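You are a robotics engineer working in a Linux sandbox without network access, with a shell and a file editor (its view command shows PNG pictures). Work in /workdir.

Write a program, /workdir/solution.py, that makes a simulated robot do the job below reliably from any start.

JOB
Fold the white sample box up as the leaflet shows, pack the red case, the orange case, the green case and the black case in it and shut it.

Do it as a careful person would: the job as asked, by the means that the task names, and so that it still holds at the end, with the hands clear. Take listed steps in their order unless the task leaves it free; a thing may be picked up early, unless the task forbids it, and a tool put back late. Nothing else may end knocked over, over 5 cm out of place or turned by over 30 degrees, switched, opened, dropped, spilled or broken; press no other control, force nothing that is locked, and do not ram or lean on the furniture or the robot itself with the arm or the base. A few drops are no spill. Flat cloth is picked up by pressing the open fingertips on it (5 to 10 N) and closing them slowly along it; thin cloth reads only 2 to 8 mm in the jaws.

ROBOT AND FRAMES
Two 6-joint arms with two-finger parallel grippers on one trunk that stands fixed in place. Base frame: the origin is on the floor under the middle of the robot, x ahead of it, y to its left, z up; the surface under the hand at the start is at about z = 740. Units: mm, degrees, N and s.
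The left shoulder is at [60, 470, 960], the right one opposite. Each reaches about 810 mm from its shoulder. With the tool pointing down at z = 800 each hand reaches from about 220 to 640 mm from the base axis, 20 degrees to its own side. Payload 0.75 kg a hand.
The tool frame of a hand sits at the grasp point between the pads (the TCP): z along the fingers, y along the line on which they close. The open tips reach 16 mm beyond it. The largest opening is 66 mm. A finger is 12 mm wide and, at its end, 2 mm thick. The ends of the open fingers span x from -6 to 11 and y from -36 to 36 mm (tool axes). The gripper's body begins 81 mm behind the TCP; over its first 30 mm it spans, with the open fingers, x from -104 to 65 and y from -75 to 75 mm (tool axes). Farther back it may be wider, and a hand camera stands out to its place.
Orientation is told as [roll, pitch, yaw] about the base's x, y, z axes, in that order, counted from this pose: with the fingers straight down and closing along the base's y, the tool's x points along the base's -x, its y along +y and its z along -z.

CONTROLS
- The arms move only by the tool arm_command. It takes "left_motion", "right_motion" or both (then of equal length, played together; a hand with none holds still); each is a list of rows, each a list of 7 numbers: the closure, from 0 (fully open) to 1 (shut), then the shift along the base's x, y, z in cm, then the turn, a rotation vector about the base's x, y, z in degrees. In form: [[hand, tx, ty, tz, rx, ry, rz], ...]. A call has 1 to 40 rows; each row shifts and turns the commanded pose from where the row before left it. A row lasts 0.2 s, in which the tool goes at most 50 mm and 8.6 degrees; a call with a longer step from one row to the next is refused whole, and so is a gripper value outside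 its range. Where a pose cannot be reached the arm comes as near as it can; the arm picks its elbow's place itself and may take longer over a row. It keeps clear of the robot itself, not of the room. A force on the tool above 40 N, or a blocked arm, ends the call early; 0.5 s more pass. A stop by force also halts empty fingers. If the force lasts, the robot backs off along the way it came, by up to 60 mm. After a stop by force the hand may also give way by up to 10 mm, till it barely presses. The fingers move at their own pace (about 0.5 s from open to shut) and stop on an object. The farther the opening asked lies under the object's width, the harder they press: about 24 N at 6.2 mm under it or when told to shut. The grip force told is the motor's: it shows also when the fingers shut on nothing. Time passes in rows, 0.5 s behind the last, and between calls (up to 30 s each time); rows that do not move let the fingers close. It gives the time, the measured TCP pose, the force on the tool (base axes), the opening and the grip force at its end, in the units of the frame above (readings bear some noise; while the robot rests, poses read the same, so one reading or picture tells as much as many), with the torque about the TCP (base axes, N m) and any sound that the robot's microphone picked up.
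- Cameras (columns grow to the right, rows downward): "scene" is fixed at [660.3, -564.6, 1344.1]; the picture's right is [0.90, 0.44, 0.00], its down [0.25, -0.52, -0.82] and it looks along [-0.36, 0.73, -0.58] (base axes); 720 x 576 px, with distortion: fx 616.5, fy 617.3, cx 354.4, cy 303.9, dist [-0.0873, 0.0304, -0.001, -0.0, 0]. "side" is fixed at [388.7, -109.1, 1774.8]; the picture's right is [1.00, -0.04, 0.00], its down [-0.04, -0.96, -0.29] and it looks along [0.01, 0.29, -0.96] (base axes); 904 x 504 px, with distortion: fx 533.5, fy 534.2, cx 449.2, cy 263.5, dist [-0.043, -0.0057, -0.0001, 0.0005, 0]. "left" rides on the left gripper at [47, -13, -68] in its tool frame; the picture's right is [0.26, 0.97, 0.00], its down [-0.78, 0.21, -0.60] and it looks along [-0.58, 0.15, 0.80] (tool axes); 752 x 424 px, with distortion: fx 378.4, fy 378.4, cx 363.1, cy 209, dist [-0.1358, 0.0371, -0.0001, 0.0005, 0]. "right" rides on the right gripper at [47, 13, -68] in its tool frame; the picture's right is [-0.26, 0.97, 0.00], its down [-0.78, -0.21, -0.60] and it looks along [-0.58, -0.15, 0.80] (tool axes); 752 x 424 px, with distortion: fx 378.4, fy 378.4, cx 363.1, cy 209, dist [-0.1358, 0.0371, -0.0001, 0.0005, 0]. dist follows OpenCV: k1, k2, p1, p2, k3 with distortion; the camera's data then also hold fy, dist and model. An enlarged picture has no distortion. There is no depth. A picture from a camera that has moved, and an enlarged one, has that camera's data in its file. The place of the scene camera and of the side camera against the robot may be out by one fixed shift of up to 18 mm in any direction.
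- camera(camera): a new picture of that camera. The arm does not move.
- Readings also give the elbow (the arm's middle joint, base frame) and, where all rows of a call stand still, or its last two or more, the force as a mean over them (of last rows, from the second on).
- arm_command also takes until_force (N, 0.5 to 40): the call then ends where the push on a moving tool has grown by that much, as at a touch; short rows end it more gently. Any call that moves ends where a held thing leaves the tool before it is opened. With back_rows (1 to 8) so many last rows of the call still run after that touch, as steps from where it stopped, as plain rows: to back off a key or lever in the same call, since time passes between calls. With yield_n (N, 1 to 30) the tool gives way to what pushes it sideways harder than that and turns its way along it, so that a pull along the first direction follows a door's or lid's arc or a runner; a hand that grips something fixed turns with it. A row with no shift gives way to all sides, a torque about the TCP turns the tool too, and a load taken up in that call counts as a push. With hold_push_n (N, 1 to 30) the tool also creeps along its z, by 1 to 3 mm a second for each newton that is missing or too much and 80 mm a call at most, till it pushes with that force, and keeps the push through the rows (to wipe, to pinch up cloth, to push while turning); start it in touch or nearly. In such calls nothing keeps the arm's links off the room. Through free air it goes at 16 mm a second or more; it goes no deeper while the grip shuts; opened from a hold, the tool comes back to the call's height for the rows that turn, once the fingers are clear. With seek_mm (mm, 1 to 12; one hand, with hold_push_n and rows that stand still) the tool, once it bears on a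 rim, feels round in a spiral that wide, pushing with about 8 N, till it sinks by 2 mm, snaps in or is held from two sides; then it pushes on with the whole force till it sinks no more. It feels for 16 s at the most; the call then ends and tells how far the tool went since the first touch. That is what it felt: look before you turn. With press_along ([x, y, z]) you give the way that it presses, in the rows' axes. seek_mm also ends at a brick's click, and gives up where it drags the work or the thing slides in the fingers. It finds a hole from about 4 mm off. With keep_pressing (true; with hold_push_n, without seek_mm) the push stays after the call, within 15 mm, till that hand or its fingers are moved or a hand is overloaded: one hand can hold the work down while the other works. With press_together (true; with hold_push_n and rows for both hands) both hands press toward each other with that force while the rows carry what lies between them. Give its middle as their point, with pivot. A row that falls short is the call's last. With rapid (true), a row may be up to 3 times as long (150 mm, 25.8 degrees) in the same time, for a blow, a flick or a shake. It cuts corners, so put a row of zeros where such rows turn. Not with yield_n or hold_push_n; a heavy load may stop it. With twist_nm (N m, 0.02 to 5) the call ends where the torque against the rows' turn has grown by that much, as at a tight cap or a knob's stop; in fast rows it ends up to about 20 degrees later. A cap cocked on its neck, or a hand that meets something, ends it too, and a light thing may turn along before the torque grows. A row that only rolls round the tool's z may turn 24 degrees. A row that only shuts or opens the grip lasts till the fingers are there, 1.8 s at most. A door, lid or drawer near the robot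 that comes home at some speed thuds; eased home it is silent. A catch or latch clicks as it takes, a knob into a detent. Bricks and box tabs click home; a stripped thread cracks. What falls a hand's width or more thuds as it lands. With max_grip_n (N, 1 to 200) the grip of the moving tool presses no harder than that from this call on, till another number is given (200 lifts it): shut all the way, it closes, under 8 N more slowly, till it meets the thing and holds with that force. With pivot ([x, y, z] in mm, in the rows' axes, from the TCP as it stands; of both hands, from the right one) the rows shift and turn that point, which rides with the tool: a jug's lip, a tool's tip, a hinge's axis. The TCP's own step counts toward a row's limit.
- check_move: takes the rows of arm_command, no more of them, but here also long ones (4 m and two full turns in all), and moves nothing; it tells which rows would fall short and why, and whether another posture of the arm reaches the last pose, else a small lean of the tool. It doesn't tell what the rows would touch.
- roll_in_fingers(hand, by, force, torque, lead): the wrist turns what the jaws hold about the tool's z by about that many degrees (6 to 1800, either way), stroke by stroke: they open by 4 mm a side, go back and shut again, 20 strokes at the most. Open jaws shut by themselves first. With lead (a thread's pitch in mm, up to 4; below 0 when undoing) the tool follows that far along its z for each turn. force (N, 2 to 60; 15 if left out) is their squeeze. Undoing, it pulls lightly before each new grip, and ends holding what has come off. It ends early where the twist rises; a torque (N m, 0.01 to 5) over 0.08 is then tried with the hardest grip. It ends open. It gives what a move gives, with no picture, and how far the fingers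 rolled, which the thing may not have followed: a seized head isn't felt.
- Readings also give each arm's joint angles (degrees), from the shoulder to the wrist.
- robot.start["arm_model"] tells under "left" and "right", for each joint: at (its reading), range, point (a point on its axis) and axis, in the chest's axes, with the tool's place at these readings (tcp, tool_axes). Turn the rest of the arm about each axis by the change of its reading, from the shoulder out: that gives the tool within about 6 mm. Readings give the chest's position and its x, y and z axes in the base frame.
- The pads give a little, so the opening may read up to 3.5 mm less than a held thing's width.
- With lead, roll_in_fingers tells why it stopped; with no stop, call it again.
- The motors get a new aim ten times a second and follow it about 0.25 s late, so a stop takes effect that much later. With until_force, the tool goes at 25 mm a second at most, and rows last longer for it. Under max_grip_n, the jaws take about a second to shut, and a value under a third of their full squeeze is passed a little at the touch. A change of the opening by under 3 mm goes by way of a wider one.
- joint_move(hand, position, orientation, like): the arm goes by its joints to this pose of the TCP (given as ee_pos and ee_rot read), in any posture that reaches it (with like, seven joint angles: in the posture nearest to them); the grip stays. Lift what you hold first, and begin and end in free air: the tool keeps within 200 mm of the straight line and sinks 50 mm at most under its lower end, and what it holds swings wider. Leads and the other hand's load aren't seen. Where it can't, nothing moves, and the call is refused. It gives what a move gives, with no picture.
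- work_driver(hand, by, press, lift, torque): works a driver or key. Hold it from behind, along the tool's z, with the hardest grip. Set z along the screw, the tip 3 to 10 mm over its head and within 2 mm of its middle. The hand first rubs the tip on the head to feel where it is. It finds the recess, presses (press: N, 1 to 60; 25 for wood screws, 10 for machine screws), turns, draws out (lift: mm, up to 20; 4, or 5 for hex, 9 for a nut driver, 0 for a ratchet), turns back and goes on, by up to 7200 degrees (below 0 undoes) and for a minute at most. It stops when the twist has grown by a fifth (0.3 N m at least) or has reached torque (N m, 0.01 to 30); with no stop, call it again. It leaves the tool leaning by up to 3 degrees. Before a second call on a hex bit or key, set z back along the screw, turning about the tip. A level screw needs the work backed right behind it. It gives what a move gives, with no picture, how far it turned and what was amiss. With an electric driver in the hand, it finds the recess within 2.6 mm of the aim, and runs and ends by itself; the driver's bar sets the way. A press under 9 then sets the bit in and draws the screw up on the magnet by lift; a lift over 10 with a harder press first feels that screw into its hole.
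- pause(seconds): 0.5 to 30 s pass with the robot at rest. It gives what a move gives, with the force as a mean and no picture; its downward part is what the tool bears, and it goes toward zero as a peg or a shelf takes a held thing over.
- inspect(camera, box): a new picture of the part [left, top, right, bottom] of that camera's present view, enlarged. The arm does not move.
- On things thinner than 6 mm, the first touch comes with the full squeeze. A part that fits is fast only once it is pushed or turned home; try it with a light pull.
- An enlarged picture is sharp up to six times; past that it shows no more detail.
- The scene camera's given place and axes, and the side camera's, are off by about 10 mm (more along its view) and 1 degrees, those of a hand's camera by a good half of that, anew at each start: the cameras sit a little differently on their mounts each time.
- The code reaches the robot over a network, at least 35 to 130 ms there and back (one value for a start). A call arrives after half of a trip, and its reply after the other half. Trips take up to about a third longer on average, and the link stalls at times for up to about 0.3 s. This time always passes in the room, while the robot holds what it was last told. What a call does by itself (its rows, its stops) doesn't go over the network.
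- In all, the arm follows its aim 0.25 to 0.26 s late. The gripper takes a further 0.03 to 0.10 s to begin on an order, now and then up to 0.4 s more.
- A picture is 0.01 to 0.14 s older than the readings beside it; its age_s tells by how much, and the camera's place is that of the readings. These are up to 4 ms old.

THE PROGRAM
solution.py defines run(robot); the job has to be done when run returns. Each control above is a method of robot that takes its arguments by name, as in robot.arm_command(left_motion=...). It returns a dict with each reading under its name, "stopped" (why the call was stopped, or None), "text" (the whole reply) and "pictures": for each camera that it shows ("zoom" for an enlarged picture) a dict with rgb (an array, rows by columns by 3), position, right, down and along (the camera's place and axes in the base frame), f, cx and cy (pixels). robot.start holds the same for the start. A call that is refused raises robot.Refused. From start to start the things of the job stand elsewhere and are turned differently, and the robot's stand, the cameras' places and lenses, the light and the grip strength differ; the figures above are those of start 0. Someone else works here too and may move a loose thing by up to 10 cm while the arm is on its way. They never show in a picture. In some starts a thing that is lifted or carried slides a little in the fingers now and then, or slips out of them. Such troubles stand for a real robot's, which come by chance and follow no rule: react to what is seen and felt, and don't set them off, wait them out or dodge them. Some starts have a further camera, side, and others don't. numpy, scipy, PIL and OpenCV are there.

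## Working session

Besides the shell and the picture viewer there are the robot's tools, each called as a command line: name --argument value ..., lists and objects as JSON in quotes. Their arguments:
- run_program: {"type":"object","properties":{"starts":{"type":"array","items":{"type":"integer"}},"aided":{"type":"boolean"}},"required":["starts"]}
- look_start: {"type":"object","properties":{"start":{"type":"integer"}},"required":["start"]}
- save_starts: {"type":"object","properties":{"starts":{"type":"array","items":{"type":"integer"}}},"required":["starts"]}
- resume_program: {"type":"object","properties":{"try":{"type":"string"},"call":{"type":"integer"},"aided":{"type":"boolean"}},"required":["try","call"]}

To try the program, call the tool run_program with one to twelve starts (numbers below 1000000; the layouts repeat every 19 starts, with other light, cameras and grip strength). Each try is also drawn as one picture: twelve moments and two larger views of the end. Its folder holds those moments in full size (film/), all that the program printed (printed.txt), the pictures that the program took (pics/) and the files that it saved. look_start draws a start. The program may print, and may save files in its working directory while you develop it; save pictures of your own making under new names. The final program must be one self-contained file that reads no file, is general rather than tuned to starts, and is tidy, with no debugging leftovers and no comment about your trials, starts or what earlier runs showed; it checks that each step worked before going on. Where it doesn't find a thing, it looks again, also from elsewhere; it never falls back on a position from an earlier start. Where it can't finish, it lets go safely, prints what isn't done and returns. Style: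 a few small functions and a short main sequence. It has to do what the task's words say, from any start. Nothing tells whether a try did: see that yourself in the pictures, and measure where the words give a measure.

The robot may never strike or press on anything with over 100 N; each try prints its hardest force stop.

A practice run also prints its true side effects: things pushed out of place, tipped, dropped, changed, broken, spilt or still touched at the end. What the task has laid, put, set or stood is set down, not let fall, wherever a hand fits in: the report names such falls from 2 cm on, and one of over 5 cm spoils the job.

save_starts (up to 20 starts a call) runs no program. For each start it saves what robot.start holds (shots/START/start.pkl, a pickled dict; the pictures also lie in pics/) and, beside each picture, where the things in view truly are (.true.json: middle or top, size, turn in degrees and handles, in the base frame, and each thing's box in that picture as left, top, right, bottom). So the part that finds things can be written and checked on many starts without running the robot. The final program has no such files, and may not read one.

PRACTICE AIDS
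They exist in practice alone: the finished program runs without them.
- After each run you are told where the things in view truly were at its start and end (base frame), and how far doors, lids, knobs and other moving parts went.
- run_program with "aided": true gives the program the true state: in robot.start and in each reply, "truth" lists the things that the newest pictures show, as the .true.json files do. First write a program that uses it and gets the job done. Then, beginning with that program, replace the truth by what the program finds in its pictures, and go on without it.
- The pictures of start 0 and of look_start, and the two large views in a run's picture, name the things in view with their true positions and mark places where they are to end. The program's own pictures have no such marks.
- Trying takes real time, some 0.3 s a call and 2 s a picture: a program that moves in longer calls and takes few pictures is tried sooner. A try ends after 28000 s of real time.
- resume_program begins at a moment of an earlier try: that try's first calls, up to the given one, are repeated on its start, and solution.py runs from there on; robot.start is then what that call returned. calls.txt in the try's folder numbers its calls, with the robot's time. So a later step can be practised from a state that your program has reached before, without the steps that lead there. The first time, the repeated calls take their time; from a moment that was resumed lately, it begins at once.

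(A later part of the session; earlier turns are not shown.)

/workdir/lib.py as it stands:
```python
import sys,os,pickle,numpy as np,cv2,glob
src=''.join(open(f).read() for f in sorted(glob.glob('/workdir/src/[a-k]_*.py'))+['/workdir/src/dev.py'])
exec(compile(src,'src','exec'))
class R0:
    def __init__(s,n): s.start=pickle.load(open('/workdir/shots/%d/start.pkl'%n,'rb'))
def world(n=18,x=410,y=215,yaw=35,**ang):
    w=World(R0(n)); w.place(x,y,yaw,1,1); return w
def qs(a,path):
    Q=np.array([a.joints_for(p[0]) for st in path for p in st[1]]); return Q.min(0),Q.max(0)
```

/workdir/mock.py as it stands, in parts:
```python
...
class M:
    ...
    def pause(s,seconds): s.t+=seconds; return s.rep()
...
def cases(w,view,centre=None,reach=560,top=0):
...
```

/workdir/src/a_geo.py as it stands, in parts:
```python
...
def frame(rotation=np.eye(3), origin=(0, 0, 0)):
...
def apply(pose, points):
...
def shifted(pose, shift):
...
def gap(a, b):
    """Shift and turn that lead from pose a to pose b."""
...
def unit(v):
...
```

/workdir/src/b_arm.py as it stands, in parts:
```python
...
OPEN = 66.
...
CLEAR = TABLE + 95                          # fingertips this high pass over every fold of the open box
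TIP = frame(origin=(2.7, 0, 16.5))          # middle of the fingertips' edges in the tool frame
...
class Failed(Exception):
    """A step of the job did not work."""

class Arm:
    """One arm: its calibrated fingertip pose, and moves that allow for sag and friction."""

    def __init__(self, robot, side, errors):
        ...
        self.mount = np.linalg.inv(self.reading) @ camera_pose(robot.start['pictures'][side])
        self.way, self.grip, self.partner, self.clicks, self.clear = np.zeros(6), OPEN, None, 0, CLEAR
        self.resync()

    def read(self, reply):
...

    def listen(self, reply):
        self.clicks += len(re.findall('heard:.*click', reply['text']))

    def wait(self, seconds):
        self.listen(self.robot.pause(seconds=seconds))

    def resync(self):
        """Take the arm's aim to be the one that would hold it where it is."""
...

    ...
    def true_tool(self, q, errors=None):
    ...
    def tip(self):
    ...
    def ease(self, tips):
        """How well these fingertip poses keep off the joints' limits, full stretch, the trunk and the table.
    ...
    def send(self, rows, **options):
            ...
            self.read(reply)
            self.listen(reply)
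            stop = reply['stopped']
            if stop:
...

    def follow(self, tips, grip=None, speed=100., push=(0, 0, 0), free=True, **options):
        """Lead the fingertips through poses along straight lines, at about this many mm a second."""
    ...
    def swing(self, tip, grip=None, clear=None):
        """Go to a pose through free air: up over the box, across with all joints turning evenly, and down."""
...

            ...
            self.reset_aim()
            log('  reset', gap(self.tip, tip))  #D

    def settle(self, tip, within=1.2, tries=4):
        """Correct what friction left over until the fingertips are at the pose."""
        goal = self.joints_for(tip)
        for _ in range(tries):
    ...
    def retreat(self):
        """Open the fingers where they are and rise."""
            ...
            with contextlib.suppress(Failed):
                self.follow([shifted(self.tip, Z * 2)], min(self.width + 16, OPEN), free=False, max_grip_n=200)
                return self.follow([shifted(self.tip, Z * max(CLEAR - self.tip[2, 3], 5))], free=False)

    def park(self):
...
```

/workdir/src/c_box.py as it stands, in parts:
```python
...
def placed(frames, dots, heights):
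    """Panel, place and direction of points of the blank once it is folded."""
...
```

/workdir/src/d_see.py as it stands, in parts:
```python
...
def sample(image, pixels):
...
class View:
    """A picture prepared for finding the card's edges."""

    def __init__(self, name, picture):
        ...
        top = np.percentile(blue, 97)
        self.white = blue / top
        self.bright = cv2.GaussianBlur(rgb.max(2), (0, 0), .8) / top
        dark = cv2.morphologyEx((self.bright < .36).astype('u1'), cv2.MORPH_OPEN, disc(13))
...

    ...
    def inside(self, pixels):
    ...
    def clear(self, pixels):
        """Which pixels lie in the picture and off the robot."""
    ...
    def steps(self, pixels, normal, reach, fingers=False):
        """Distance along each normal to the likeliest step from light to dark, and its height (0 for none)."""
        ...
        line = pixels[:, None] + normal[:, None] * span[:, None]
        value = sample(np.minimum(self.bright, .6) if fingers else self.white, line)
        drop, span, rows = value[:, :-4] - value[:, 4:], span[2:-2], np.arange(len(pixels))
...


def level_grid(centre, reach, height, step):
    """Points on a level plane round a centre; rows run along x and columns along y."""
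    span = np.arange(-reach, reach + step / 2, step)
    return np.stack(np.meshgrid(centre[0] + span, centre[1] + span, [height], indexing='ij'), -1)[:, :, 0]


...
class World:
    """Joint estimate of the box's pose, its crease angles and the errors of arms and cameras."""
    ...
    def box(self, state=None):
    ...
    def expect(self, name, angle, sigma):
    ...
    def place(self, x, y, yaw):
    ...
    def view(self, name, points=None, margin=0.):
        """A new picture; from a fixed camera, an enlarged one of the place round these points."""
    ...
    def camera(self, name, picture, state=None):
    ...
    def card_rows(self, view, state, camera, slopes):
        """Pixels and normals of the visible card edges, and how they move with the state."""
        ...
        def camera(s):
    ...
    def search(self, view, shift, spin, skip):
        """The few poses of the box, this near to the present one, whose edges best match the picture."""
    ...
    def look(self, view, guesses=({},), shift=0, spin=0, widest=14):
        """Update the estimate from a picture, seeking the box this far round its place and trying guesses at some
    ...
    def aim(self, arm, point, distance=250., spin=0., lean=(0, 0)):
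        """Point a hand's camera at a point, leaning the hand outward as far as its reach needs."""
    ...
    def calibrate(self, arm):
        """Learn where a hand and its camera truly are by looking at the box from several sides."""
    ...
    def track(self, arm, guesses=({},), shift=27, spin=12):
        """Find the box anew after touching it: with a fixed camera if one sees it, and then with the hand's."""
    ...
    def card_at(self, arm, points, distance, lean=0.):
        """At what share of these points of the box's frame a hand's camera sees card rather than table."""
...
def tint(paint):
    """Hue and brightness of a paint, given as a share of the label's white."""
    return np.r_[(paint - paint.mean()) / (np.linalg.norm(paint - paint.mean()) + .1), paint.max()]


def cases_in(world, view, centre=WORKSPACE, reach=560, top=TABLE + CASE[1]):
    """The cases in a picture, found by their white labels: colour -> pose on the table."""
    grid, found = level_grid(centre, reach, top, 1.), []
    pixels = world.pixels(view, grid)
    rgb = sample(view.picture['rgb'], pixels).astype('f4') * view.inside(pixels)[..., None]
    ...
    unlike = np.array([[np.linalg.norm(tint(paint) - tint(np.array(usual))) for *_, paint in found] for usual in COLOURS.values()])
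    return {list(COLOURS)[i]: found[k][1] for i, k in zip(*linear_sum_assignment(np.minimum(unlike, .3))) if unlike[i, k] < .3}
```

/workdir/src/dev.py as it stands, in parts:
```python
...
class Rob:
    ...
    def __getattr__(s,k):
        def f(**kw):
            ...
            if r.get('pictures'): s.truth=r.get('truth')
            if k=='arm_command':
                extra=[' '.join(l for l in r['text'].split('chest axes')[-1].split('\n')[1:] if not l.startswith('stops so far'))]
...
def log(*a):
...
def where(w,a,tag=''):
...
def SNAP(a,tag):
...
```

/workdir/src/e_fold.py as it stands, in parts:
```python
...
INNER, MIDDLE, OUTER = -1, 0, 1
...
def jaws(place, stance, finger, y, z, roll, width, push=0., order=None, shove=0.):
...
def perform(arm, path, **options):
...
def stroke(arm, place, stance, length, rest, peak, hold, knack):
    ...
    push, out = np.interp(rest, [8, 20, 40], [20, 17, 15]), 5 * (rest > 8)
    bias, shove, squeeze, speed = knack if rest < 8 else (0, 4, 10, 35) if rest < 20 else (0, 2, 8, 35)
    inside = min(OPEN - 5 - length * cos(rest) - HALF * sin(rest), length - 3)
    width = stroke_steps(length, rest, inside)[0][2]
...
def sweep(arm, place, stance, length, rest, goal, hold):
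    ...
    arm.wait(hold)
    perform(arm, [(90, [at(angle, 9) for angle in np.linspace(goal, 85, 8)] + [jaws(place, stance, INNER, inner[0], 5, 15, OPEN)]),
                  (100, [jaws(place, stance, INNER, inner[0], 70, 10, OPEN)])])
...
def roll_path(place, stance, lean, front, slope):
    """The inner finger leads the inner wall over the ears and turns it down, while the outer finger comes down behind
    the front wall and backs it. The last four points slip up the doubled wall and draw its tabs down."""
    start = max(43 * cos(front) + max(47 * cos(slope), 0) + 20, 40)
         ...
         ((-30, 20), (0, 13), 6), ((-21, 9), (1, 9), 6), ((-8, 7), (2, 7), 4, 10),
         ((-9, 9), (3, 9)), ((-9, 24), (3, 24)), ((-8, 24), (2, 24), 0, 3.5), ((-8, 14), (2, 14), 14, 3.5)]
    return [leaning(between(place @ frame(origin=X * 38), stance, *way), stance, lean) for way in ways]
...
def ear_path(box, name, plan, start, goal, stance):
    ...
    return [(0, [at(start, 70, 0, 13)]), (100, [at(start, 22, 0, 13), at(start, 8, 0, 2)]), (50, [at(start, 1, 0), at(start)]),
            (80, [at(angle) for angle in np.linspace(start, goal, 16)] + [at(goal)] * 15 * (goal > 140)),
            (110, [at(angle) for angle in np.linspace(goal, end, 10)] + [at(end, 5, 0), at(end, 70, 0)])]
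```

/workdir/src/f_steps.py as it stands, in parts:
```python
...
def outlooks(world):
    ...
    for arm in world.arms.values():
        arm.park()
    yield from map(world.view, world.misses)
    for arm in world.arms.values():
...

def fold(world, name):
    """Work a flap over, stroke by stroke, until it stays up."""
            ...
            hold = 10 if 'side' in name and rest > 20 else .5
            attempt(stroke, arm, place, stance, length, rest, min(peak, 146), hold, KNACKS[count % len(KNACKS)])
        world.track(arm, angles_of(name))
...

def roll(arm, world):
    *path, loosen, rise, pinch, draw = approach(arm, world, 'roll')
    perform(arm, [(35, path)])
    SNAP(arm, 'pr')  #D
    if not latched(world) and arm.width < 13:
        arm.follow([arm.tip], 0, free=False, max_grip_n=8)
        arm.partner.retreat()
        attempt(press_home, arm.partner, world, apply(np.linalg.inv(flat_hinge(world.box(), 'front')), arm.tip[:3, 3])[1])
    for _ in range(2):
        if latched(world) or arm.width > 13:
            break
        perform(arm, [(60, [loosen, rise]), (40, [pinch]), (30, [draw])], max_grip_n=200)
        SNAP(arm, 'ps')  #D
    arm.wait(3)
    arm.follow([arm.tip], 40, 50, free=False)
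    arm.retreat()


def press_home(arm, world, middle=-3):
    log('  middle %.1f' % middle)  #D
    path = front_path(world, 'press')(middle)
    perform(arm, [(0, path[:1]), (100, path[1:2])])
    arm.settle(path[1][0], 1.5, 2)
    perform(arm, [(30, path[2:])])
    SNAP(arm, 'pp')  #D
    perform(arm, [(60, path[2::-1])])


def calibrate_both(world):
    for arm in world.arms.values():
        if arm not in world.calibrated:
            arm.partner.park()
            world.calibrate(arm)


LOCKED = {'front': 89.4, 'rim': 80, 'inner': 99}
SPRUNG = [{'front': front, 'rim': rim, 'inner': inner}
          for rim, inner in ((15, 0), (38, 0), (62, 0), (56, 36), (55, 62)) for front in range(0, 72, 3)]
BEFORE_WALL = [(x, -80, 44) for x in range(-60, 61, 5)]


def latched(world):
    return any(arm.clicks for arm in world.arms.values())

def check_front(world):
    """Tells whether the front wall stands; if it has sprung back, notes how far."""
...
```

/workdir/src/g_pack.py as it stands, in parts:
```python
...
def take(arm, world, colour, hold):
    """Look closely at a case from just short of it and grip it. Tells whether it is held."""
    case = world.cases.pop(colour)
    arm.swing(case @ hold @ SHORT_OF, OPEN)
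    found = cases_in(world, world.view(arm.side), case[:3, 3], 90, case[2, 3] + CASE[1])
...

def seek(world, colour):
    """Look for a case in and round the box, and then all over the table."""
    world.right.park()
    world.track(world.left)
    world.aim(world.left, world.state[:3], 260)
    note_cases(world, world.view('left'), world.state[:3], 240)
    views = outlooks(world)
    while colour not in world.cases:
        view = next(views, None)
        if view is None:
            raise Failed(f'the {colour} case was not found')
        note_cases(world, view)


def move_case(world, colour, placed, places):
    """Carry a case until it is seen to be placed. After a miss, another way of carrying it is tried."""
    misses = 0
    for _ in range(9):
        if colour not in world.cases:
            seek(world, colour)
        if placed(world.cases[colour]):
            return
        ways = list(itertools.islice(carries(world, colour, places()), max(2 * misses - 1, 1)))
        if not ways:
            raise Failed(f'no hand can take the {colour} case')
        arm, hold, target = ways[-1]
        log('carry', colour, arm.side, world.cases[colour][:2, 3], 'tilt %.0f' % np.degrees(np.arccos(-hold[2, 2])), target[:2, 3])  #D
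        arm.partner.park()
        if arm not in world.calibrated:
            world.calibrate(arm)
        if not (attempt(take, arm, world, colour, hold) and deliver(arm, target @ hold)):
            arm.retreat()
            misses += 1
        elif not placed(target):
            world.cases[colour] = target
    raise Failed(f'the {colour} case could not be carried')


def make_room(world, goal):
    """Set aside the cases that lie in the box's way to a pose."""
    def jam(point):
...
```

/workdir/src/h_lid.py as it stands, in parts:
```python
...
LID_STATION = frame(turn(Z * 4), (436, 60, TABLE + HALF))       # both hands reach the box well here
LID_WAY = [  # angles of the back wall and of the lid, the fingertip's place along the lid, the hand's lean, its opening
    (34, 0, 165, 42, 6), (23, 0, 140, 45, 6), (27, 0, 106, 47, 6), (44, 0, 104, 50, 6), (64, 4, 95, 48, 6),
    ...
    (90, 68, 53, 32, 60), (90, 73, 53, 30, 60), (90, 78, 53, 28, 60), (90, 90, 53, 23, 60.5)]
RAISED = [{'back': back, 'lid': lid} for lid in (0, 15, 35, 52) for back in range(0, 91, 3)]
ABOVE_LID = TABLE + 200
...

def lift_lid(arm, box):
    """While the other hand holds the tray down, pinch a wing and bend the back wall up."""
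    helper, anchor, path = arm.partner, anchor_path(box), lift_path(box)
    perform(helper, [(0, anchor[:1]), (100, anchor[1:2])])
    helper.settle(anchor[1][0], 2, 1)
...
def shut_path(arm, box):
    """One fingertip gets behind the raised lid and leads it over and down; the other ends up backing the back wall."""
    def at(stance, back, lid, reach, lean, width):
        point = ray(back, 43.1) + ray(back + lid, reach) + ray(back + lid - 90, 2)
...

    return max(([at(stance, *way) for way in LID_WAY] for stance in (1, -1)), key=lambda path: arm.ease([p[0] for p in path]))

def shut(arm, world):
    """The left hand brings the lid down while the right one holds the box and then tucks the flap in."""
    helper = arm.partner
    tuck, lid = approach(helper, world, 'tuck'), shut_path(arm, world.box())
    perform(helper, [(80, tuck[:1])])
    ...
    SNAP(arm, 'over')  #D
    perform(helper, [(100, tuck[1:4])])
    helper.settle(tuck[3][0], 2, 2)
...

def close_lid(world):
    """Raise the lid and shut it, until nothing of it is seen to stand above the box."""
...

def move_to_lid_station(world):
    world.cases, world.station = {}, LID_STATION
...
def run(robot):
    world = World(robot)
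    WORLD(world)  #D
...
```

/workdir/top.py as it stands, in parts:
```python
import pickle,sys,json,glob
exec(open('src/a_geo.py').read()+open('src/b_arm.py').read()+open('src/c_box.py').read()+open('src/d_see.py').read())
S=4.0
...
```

```bash
cd /workdir; for s in 77:261 81:325 85:339 89:287 76:132 85:185 76:568; do grep -B4 -A1 "^\[${s#*:} " runs/073_start${s%:*}/log.txt | grep -v "look\|FAIL" | sed 's/(the readings.*//' | cut -c1-140; grep "^${s#*:} " -B3 runs/073_start${s%:*}/calls.txt | tr '\n' ';' | cut -c1-200; echo; done; grep -h "pin tip" runs/073_*/log.txt | sed 's/.* f \[\(.*\)\] w.*/\1/' | awk '{print int(sqrt($1*$1+$2*$2+$3*$3))}' | sort -n | uniq -c | tr '\n' ' '
```

```text
[249 547s] pin 4.0 -1 15 [-0.  17.3]
[252 552s] pin tip [ 16.  -20.7   4.1] err [ 0.  -0.3 -0. ] f [ 2. -4. 17.] w 7.8 0.1
[252 552s] raise 2.5 -1 30 [-0.  17.3]
[261 578s]    !! stopped in row 1 (left hand): the force on the tool passed its limit at 40 N 
[264 584s]   adrift right [ 0.7 -1.4  5.6  0.3 -0.1 -0.1]
258 566.5 s arm_command;259 575.0 s pause;260 577.2 s arm_command;261 578.0 s arm_command;

[315 631s]   reset [ 1.1 -4.   6.9 -0.7 -0.5 -0.8]
[317 634s] pin tip [ 18.8 -19.1   4.5] err [2.8 1.2 0.3] f [ 5. -3. 18.] w 7.9 0.2
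[317 634s] raise 2.4 -1 35 [ 0.  17.8]
[325 660s]    !! stopped in row 1 (left hand): the force on the tool passed its limit at 40 N 
[328 667s]   adrift right [-2.1  1.4  4.  -0.  -0.1  0. ]
322 648.5 s arm_command;323 657.1 s pause;324 659.4 s arm_command;325 660.3 s arm_command;

[328 637s] pin 4.0 -1 15 [ 0.  17.8]
[331 643s] pin tip [ 17.2 -19.5   3.2] err [ 1.2  0.8 -0.9] f [ 2. -2. 15.] w 7.4 0.0
[331 643s] raise 2.5 -1 30 [ 0.  17.8]
[339 669s]    !! stopped in row 1 (left hand): the force on the tool passed its limit at 40 N 
[342 675s]   adrift right [ 1.7 -3.   6.1  0.2 -0.3 -0.2]
336 657.2 s arm_command;337 665.8 s pause;338 668.0 s arm_command;339 668.8 s arm_command;

[275 587s] pin 4.0 -1 15 [-0.  13.1]
[278 592s] pin tip [ 12.4 -18.6   5. ] err [-3.6  1.7  0.9] f [-5.  3. 24.] w 7.9 0.1
[278 592s] raise 2.5 -1 30 [-0.  13.1]
[287 618s]    !! stopped in row 1 (left hand): the force on the tool passed its limit at 40 N 
[290 625s]   adrift right [-0.2  0.4  6.1  0.2 -0.3 -0.7]
284 606.6 s arm_command;285 615.2 s pause;286 617.4 s arm_command;287 618.2 s arm_command;

[126 304s] ear back ear- (np.float64(-14.876817148540269), 126)
[127 310s]   adrift left [ 0.8 -2.1  1.   0.1  0.5  0.4]
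[128 311s]   reset [ 2.7 -1.8  3.2  0.  -0.   0.1]
[132 321s]    !! stopped in row 3 (left hand): the force on the tool passed its limit at 40 N 
129 312.2 s arm_command;130 313.4 s arm_command;131 320.3 s arm_command;132 321.4 s arm_command;

[179 392s] ear back ear- (np.float64(-25.86302741332961), 126)
[180 398s]   adrift left [4.2 2.9 0.1 0.3 0.1 0.4]
[181 399s]   reset [ 3.3  1.   2.4  0.1 -0.1  0.3]
[185 409s]    !! stopped in row 3 (left hand): the force on the tool passed its limit at 40 N 
182 400.2 s arm_command;183 401.6 s arm_command;184 408.2 s arm_command;185 409.4 s arm_command;

[562 1005s] fold wing- 77 -1
[566 1017s]   sweep [  1.6 -30.7   1.2] 12.9 0.0 d -39
[568 1031s]    !! stopped in row 13 (left hand): the force on the tool passed its limit at 40 N 
565 1011.3 s arm_command;566 1017.1 s arm_command;567 1027.7 s pause;568 1031.0 s arm_command;

      1 10       4 12       6 13      13 14      21 15      19 16      16 17      16 18      11 19      12 20       6 21       7 22       1 23       2 24       1 25       1 27 
```

```bash
cd /workdir; cat > ed.py <<'E'
def sub(f,a,b,n=1):
    s=open('/workdir/src/'+f).read(); assert s.count(a)>=1,(f,a[:60]); assert n!=1 or s.count(a)==1,(f,'many',a[:60]); open('/workdir/src/'+f,'w').write(s.replace(a,b))
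def span(f,a,z,b):
    s=open('/workdir/src/'+f).read(); i=s.index(a); j=s.index(z,i+1) if z else len(s); open('/workdir/src/'+f,'w').write(s[:i]+b+s[j:])
E
python3 - <<'E'
from ed import *
# vision
sub('d_see.py',"        self.white = blue / top\n","        self.white = cv2.GaussianBlur(np.minimum((rgb[..., 2] + 4) / (rgb[..., 0] + 4), 1.1), (0, 0), .8) + .2 * blue / top\n")
sub('d_see.py','''    """A picture prepared for finding the card's edges."""''','''    """A picture prepared for finding the card's edges: card is paler than the table and its own cut faces, even in shade."""''')
span('d_see.py','    return np.r_[(paint - paint.mean())','\n\n\ndef cases_in','''    strength = np.linalg.norm(paint - paint.mean())
    return np.r_[unit(paint - paint.mean()) * max(strength - .04, 0) / (strength + .06), paint.max()]''')
sub('d_see.py',"np.minimum(unlike, .3))) if unlike[i, k] < .3}","np.minimum(unlike, .34))) if unlike[i, k] < .34}")
# clicks
span('b_arm.py','    def listen(self, reply):','    def resync','''    def wait(self, seconds):
        self.robot.pause(seconds=seconds)

''')
sub('b_arm.py',"            self.listen(reply)\n","")
sub('b_arm.py',"self.way, self.grip, self.partner, self.clicks, self.clear = np.zeros(6), OPEN, None, 0, CLEAR","self.way, self.grip, self.partner, self.clear = np.zeros(6), OPEN, None, CLEAR")
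sub('b_arm.py','class Arm:\n','''class Listener:
    """The robot's controls, noting when its microphone picks up a click."""

    def __init__(self, robot):
        self.robot, self.start, self.Refused, self.clicked = robot, robot.start, robot.Refused, False

    def __getattr__(self, control):
        def call(**arguments):
            reply = getattr(self.robot, control)(**arguments)
            self.clicked |= bool(re.search('heard:.*click', reply['text']))
            return reply

        return call


class Arm:
''')
sub('b_arm.py',"            log('  reset', gap(self.tip, tip))  #D\n","""            log('  reset', gap(self.tip, tip))  #D
        if np.linalg.norm(gap(self.tip, self.true_tool(self.goal) @ TIP)[:3]) > 40 and self.ease([tip]) > 0:
            self.resync()
            raise Failed(f'the {self.side} arm was held up on its way')
""")
sub('b_arm.py',"self.follow([shifted(self.tip, Z * 2)], min(self.width + 16, OPEN), free=False, max_grip_n=200)",
"""eased = shifted(self.tip, Z * (1 + 9 * abs(self.tip[2, 1])))
                self.follow([eased] * 2, [self.width, min(self.width + 16, OPEN)], free=False, max_grip_n=200)""")
sub('h_lid.py',"world = World(robot)","world = World(Listener(robot))")
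# strokes
sub('e_fold.py',"    bias, shove, squeeze, speed = knack if rest < 8 else (0, 4, 10, 35) if rest < 20 else (0, 2, 8, 35)\n","    bias, shove, squeeze, speed = knack\n")
sub('f_steps.py','def fold(world, name):','''def knack_for(name, rest, count):
    """A flap that has begun to rise needs less force. So does the rim, since more would buckle the crease beyond it."""
    if name == 'rim':
        return (0, -.7, .7)[count % 3], 2 + count // 3, 8 + count // 3, 35
    return KNACKS[count % len(KNACKS)] if rest < 8 else (0, 4, 10, 35) if rest < 20 else (0, 2, 8, 35)


def fold(world, name):''')
sub('f_steps.py',"hold, KNACKS[count % len(KNACKS)])","hold, knack_for(name, rest, count))")
sub('e_fold.py',"[jaws(place, stance, INNER, inner[0], 5, 15, OPEN)]","[jaws(place, stance, INNER, inner[0], 9, 15, OPEN)]")
sub('e_fold.py',"""            (80, [at(angle) for angle in np.linspace(start, goal, 16)] + [at(goal)] * 15 * (goal > 140)),
            (110, [at(angle) for angle in np.linspace(goal, end, 10)] + [at(end, 5, 0), at(end, 70, 0)])]""",
"""            (80, [at(angle, push=np.interp(angle, [100, 140], [14, 11]))
                  for angle in np.r_[np.linspace(start, goal, 16), [goal] * 15 * (goal > 140)]]),
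            (110, [at(angle, push=11) for angle in np.linspace(goal, end, 10)] + [at(end, 5, 0), at(end, 70, 0)])]""")
# front lock
sub('e_fold.py',"The last four points slip up the doubled wall and draw its tabs down.","The last two points loosen and squeeze the doubled wall.")
sub('e_fold.py',"((-9, 9), (3, 9)), ((-9, 24), (3, 24)), ((-8, 24), (2, 24), 0, 3.5), ((-8, 14), (2, 14), 14, 3.5)]","((-11, 7), (2, 7), 2), ((-8, 7), (2, 7), 2, 6)]")
span('f_steps.py','def roll(arm, world):','def calibrate_both','''def roll(arm, world):
    """Turn the inner wall down. Unless its tabs drop in by themselves, lead them over the slots while the other hand
    presses on the wall's top."""
    *path, loosen, squeeze = approach(arm, world, 'roll')
    perform(arm, [(35, path)])
    SNAP(arm, 'pr')  #D
    if arm.width < 14:
        perform(arm, [(15, [loosen])])
        SNAP(arm, 'ps')  #D
        arm.partner.retreat()
        with pressing(arm.partner, world, apply(np.linalg.inv(flat_hinge(world.box(), 'front')), arm.tip[:3, 3])[1] + 1):
            for _ in range(3):
                if not world.robot.clicked:
                    perform(arm, [(15, [squeeze] * 3 + [loosen])])
                    SNAP(arm, 'ps')  #D
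    else:
        arm.wait(3)
    arm.follow([arm.tip], 40, 50, free=False)
    arm.retreat()


@contextlib.contextmanager
def pressing(arm, world, middle=-3):
    """Keep pressing on the front wall's top."""
    log('  middle %.1f' % middle)  #D
    path = front_path(world, 'press')(middle)
    perform(arm, [(0, path[:1]), (100, path[1:2])])
    arm.settle(path[1][0], 1.5, 2)
    perform(arm, [(30, path[2:])])
    SNAP(arm, 'pp')  #D
    yield
    perform(arm, [(60, path[2::-1])])


def press_home(arm, world):
    with pressing(arm, world):
        arm.wait(.5)


''')
sub('f_steps.py',"(56, 36), (55, 62))","(56, 36), (55, 62), (37, 70))")
span('f_steps.py','def latched(world):','def check_front','')
sub('f_steps.py',"latched(world)","world.robot.clicked",0)
# cases
sub('g_pack.py',"    case = world.cases.pop(colour)\n","    case = world.cases[colour]\n")
span('g_pack.py','def seek(world, colour):','def make_room','''def seek(world, colour):
    """Look for a case in and round the box, and then all over the table. If it is hidden, it is taken to be where
    it was last seen or set down."""
    believed = world.cases.pop(colour, None)
    try:
        world.right.park()
        world.track(world.left)
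        world.aim(world.left, world.state[:3], 260)
        note_cases(world, world.view('left'), world.state[:3], 240)
        views = outlooks(world)
        while colour not in world.cases and (view := next(views, None)):
            note_cases(world, view)
    finally:
        log('  sought', colour, colour in world.cases)  #D
        if believed is not None:
            world.cases.setdefault(colour, believed)
    if colour not in world.cases:
        raise Failed(f'the {colour} case was not found')


def move_case(world, colour, placed, places):
    """Carry a case until it is placed. After a miss, another way of carrying it is tried."""
    misses = 0
    for _ in range(9):
        if colour not in world.cases:
            seek(world, colour)
        case = world.cases[colour]
        if placed(case):
            return
        ways = list(itertools.islice(carries(world, colour, places()), max(2 * misses - 1, 1)))
        if not ways:
            raise Failed(f'no hand can take the {colour} case')
        arm, hold, target = ways[-1]
        log('carry', colour, arm.side, case[:2, 3], 'tilt %.0f' % np.degrees(np.arccos(-hold[2, 2])), target[:2, 3])  #D
        arm.partner.park()
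        if arm not in world.calibrated:
            world.calibrate(arm)
        if attempt(take, arm, world, colour, hold) and deliver(arm, target @ hold):
            world.cases[colour] = target
        else:
            arm.retreat()
            misses += 1
        if world.cases[colour] is case or in_box(world, world.cases[colour]):
            seek(world, colour)
    raise Failed(f'the {colour} case could not be carried')


''')
# lid
span('h_lid.py','LID_WAY = [','RAISED =','''LID_WAY = [  # the leading fingertip's place behind and above the back crease, the hand's lean and its opening
    (175, 113, 42, 6), (169, 70, 45, 6), (134, 66, 47, 6), (107, 101, 50, 6), (58, 116, 48, 6), (27, 102, 48, 16),
    (8, 86, 48, 66), (-24, 80, 45, 66), (-39, 74, 39, 66),
    (-48.4, 64.8, 32, 60), (-50.1, 60.5, 30, 60), (-51.4, 56.1, 28, 60), (-53, 45.1, 23, 60.5)]
''')
span('h_lid.py','    def at(stance, back, lid, reach, lean, width):','    return max((','''    def at(stance, y, z, lean, width):
        return jaws(flat_hinge(box, 'back') @ frame(origin=X * -12), stance, INNER, y, z, -lean, width)

''')
sub('h_lid.py',"    perform(helper, [(0, anchor[:1]), (100, anchor[1:2])])","    arm.park()\n    perform(helper, [(0, anchor[:1]), (100, anchor[1:2])])")
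span('h_lid.py','    helper = arm.partner\n    tuck',"    perform(helper, [(100, tuck[1:4])])",'''    helper, first = arm.partner, 3 * (world.angle('back') + world.angle('lid') > 80)
    arm.park()
    tuck, lid = approach(helper, world, 'tuck'), shut_path(arm, world.box())
    perform(helper, [(80, tuck[:1])])
    arm.swing(*lid[first][:2])
    perform(arm, [(90, lid[first + 1:7])])
    SNAP(arm, 'o5')  #D
    perform(arm, [(60, lid[7:10])])
    arm.settle(lid[9][0], 1.5, 2)
    SNAP(arm, 'over')  #D
    if arm.tip[2, 3] > lid[9][0][2, 3] + 6:
        raise Failed('the lid is caught on its way down')
''')
span('h_lid.py','def close_lid(world):','def move_to_lid_station','''def is_shut(world):
    """Whether nothing of the lid is seen to stand above the box, and no case is seen in it."""
    return world.card_at(world.left, OVER_LID, 330, .6) < .25 and not any(
        cases_in(world, world.view(name), world.state[:3], 100) for name in ('left', *world.misses))


def close_lid(world):
    """Raise the lid and shut it, until it is seen to stay shut."""
    left, right = world.left, world.right
    for _ in range(5):
        raised = world.angle('back') >= 20
        bring(world, left, LID_STATION, *((15, 45) if raised else (5, 12)))
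        left.clear = right.clear = ABOVE_LID
        attempt(shut if raised else lift_lid, left, world)
        right.retreat()
        right.park()
        if raised and is_shut(world):
            SNAP(left, 'end')  #D
            return
        world.expect('back', 40, 5)
        world.track(left, RAISED)
    raise Failed('the lid does not stay shut')


''')
sub('h_lid.py',"def lift_lid(arm, box):","def lift_lid(arm, world):")
sub('h_lid.py',"anchor_path(box), lift_path(box)\n","anchor_path(world.box()), lift_path(world.box())\n")
sub('dev.py',"            if k=='arm_command':","            if k!='arm_command' and 'heard' in r['text']: log('   !! heard in',k,re.findall('heard.*',r['text']))\n            if k=='arm_command':")
E
cat > t33.py <<'E'
from lib import *
import json,lib
for n in list(range(75,95,2)):
    r=R0(n); o=[]
    for c,p in r.start['pictures'].items():
        t=[x for x in json.load(open('shots/%d/pics/000_%s.true.json'%(n,c)))['things'] if x['name']=='white sample box']
        if not t: continue
        res=[]
        for old in (1,0):
            w=World(r); v=View(c,p)
            if old: b=cv2.GaussianBlur(p['rgb'][...,2].astype('f4'),(0,0),.8); v.white=b/np.percentile(b,97)
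            w.place(*t[0]['centre'][:2],t[0]['yaw']) if c in w.arms else w.place(430,150,0)
            w.look(v,**(dict(shift=57,spin=12,widest=45) if c in w.arms else dict(shift=260,spin=180))); _,s,sh=lib.LASTLOOK
            if old: s0=s.copy()
            px,nm,_,_=w.card_rows(v,s0,w.camera(c,p,s0),np.zeros((6,66))); 
            if len(px)>20: off,h=v.steps(px,nm,np.full(len(px),3.)); res.append((sh,np.median(off[h>0]),wrap(s[5]-t[0]['yaw'])))
        if len(res)==2: o.append('%s %.2f>%.2f b%+.2f y%.0f>%.0f'%(c,res[0][0],res[1][0],res[1][1]-res[0][1],res[0][2],res[1][2]))
    print(n,' | '.join(o))
E
export OMP_NUM_THREADS=1 OPENBLAS_NUM_THREADS=1; timeout 400 python3 t33.py
```

```text
75 scene 0.92>0.88 b+0.16 y1>0 | left 0.92>0.92 b+0.20 y-2>-2 | side 0.92>0.90 b+0.14 y1>1
77 scene 0.88>0.88 b+0.16 y1>1 | right 0.24>0.25 b+0.12 y2>1 | left 0.93>0.92 b+0.17 y2>2 | side 0.84>0.84 b+0.10 y0>0
79 scene 0.91>0.88 b+0.19 y-0>-0 | right 0.90>0.90 b+0.20 y1>1 | left 0.91>0.91 b+0.15 y1>1 | side 0.72>0.71 b+0.08 y-0>-0
81 scene 0.90>0.89 b+0.19 y0>0 | right 0.87>0.69 b+0.49 y-2>-2 | left 0.91>0.91 b+0.16 y1>1 | side 0.70>0.70 b+0.15 y0>0
83 scene 0.88>0.80 b+0.15 y-2>-2 | right 0.51>0.40 b+0.44 y-4>-3 | left 0.91>0.89 b+0.29 y0>0 | side 0.76>0.77 b+0.09 y-0>-0
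85 scene 0.92>0.91 b+0.19 y-1>-1 | right 0.99>0.84 b+0.22 y-2>-2 | left 0.91>0.90 b+0.23 y1>1 | side 0.91>0.89 b+0.18 y-0>-0
87 scene 0.91>0.87 b+0.10 y1>1 | right 0.90>0.90 b+0.23 y1>1 | left 0.93>0.91 b+0.37 y-1>-1 | side 0.87>0.83 b+0.16 y-1>-1
89 scene 0.93>0.79 b+0.27 y-1>-1 | right 0.47>0.47 b+0.46 y-3>-3 | left 0.92>0.82 b+0.42 y0>0 | side 0.93>0.86 b+0.26 y-0>-0
91 scene 0.87>0.84 b+0.15 y-0>-0 | right 0.86>0.75 b+0.30 y-2>-2 | left 0.91>0.88 b+0.22 y1>1 | side 0.91>0.90 b+0.11 y-0>-0
93 scene 0.93>0.91 b+0.25 y-0>-0 | right 0.92>0.90 b+0.23 y1>1 | left 0.91>0.81 b+0.41 y3>3 | side 0.93>0.85 b+0.20 y-0>-0
```

```bash
cd /workdir; python3 - <<'E'
from ed import *
span('d_see.py',"        self.white = cv2.Gauss","        self.bright =","""        pale = cv2.GaussianBlur(np.minimum((rgb[..., 2] + 4) / (rgb[..., 0] + 4), 1.1), (0, 0), .8)
        self.white, self.crisp = pale + .2 * blue / top, .25 * pale + .85 * blue / top
""")
span('d_see.py',"        value = sample(np.minimum(self.bright","\n\n\ndef level_grid","""        images = [np.minimum(self.bright, .6)] * 2 if fingers else (self.white, self.crisp)
        values = np.array([sample(image, line) for image in images])
        drop, fine = (values[..., :-4] - values[..., 4:]) * (self.inside(line) if fingers else self.clear(line))[:, 2:-2]
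        span, rows = span[2:-2], np.arange(len(pixels))
        nearness = np.where(abs(span) <= reach[:, None], 1 - .5 * (span / reach[:, None]) ** 2, 0)
        best = np.clip(np.argmax((np.minimum(drop, .22) + .05 * drop) * nearness, 1), 2, len(span) - 3)
        for _ in range(3):
            uphill = np.sign(fine[rows, best + 1] - fine[rows, best - 1]).astype(int)
            best = np.clip(best + uphill * (fine[rows, best + uphill] > fine[rows, best]), 2, len(span) - 3)
        a, b, c = (fine[rows, best + k] for k in (-1, 0, 1))
        offset, height = span[best] + .25 * np.clip((a - c) / (a - 2 * b + c - 1e-9), -2, 2), np.maximum(b, drop[rows, best])
        return offset, height * ((height > .07) & (a > 0) & (c > 0) & (abs(offset) < reach + 1))""")
E
sed -i 's/v.white=b\//v.white=v.crisp=b\//; s/range(75,95,2)/(81,83,89,93)/; s/list((81,83,89,93))/(81,83,89,93)/' t33.py; export OMP_NUM_THREADS=1 OPENBLAS_NUM_THREADS=1; timeout 400 python3 t33.py; timeout 200 python3 t29.py 073_start77:549,563,590,667,670,613 073_start93:717,719,697
```

```text
81 scene 0.90>0.90 b+0.03 y0>0 | right 0.87>0.86 b+0.07 y-2>-2 | left 0.91>0.91 b+0.03 y1>1 | side 0.70>0.70 b+0.02 y0>0
83 scene 0.88>0.88 b+0.02 y-2>-2 | right 0.51>0.48 b+0.08 y-4>-4 | left 0.91>0.91 b+0.05 y0>0 | side 0.76>0.77 b+0.01 y-0>-0
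89 scene 0.93>0.92 b+0.03 y-1>-1 | right 0.47>0.46 b+0.07 y-3>-4 | left 0.92>0.92 b+0.05 y0>0 | side 0.93>0.93 b+0.03 y-0>-0
93 scene 0.93>0.93 b+0.04 y-0>-0 | right 0.92>0.92 b+0.03 y1>1 | left 0.91>0.91 b+0.06 y3>3 | side 0.93>0.93 b+0.03 y-0>-0
073_start77 549 side 0.49 was 0.61 [435.5  65.4   7.2] was [434.4  66.2   6.9] ([432.0, 54.0], 7.0) {'flap': (56, 24.6)} 0.4s
073_start77 563 side 0.55 was 0.64 [435.8  63.2   7.3] was [434.5  63.9   6.8] ([432.0, 52.0], 7.0) {'flap': (66, 49.9)} 0.4s
073_start77 590 left 0.74 was 0.73 [434.5  49.5   6.8] was [434.4  49.4   6.8] ([430.0, 47.0], 6.0) {'back': (2, 0.0), 'lid': (21, 23.5)} 1.4s
073_start77 667 side 0.54 was 0.65 [433.3  50.2   6.6] was [430.3  43.4   6.7] ([427.0, 39.0], 6.0) {'back': (65, 52.4), 'lid': (39, 55.8)} 1.0s
073_start77 670 left 0.47 was 0.56 [430.4  43.3   6.6] was [430.3  43.4   6.7] ([427.0, 39.0], 6.0) {'back': (49, 52.4), 'lid': (54, 55.8)} 1.4s
073_start77 613 right 0.37 was 0.41 [430.6  50.5   6. ] was [431.1  48.5   6.1] ([428.0, 47.0], 6.0) {} 0.1s
073_start93 717 left 0.71 was 0.61 [436.8  61.6   4.3] was [435.8  61.8   4.2] ([432.0, 65.0], 4.0) {'back': (37, 36.8), 'lid': (-2, None)} 1.5s
073_start93 719 right 0.18 was 0.32 [436.6  61.5   4.4] was [435.5  59.8   4.3] ([432.0, 65.0], 4.0) {} 0.1s
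073_start93 697 left 0.73 was 0.72 [436.6  61.7   4. ] was [435.7  62.4   3.8] ([432.0, 65.0], 4.0) {'back': (-1, None), 'lid': (1, None)} 1.6s
```

View /workdir/v/m.png

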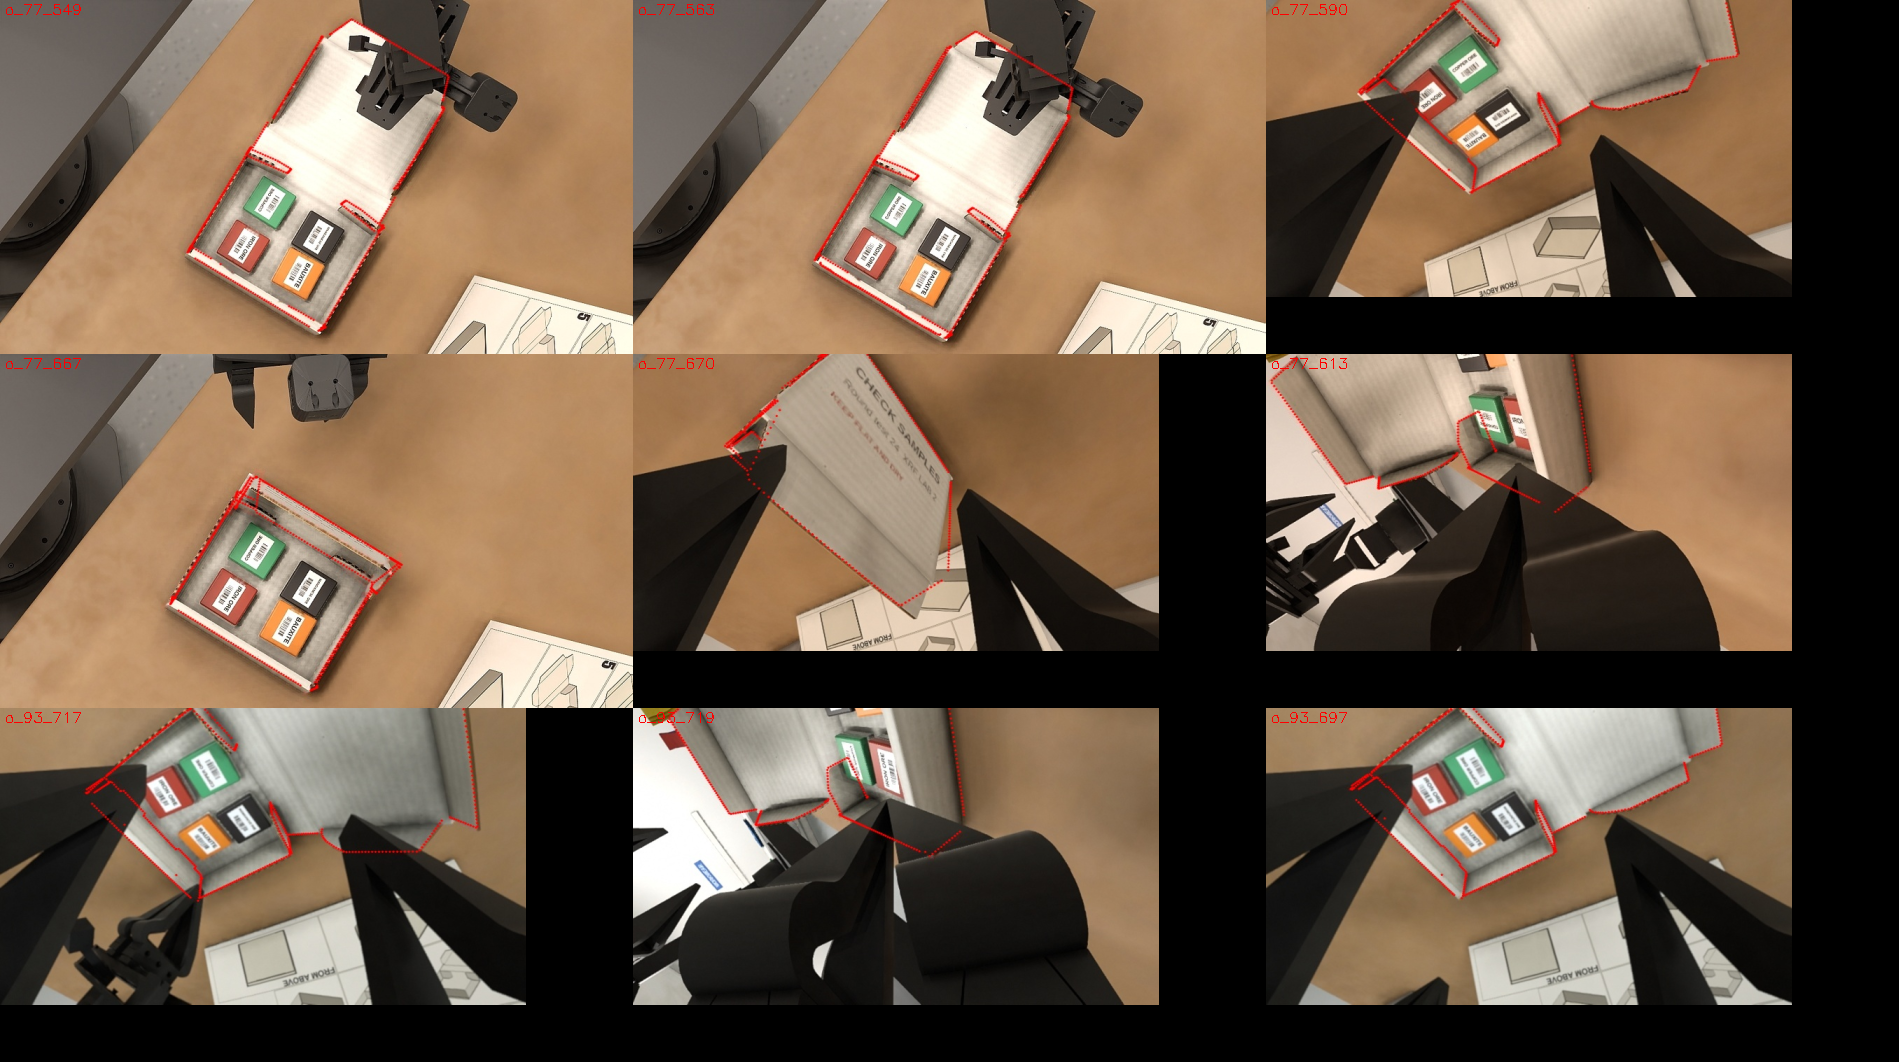

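```bash
cd /workdir && ls && cat build.sh && wc -l src/*.py exp.py && cat exp.py
```

```text
an.py
build.sh
c2.sh
cl.sh
dm.sh
e1.py
ed.py
exp.py
exp_k.py
fl.sh
geo.py
last.sh
lg.py
lib.py
mock.py
mont.py
pics
rect.py
runs
shots
solution.py
src
src_bak1
src_bak10
src_bak11
src_bak2
src_bak3
src_bak4
src_bak5
src_bak6
src_bak7
src_bak8
src_bak9
st.py
st2.py
st3.py
st4.py
start0
t1.py
t10.py
t11.py
t12.py
t13.py
t14.py
t15.py
t16.py
t17.py
t18.py
t19.py
t2.py
t20.py
t21.py
t22.py
t23.py
t24.py
t25.py
t26.py
t27.py
t28.py
t29.py
t3.py
t30.py
t31.py
t32.py
t33.py
t4.py
t5.py
t6.py
t7.py
t8.py
t9.py
top.py
v
cat src/[a-k]_*.py src/dev.py ${1:-exp.py} > solution.py; python3 -c "import ast;ast.parse(open('solution.py').read())"
    80 src/a_geo.py
   306 src/b_arm.py
   139 src/c_box.py
   395 src/d_see.py
   103 src/dev.py
    26 src/dev0.py
   203 src/e_fold.py
   409 src/f_steps.py
   204 src/g_pack.py
   174 src/h_lid.py
    26 src/kin0.py
   111 src/model0.py
    20 exp.py
  2196 total
def achieve(world, step, *details):
    for count in range(1 if step is close_lid else 2):
        try:
            if count and world.station is not None:
                world.track(world.left, shift=60, spin=25)
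            return step(world, *details)
        except (Failed, world.robot.Refused) as failure:
            log('STEP FAILED', failure)
            trouble = str(failure)
            clear_hands(world)
    return trouble
_ga=Rob.__getattr__
def _cap(s,k):
    if s.n>1080: raise KeyboardInterrupt
    return _ga(s,k)
Rob.__getattr__=_cap
_run=run
def run(robot):
    try: _run(robot)
    except KeyboardInterrupt: log('CAP')
```

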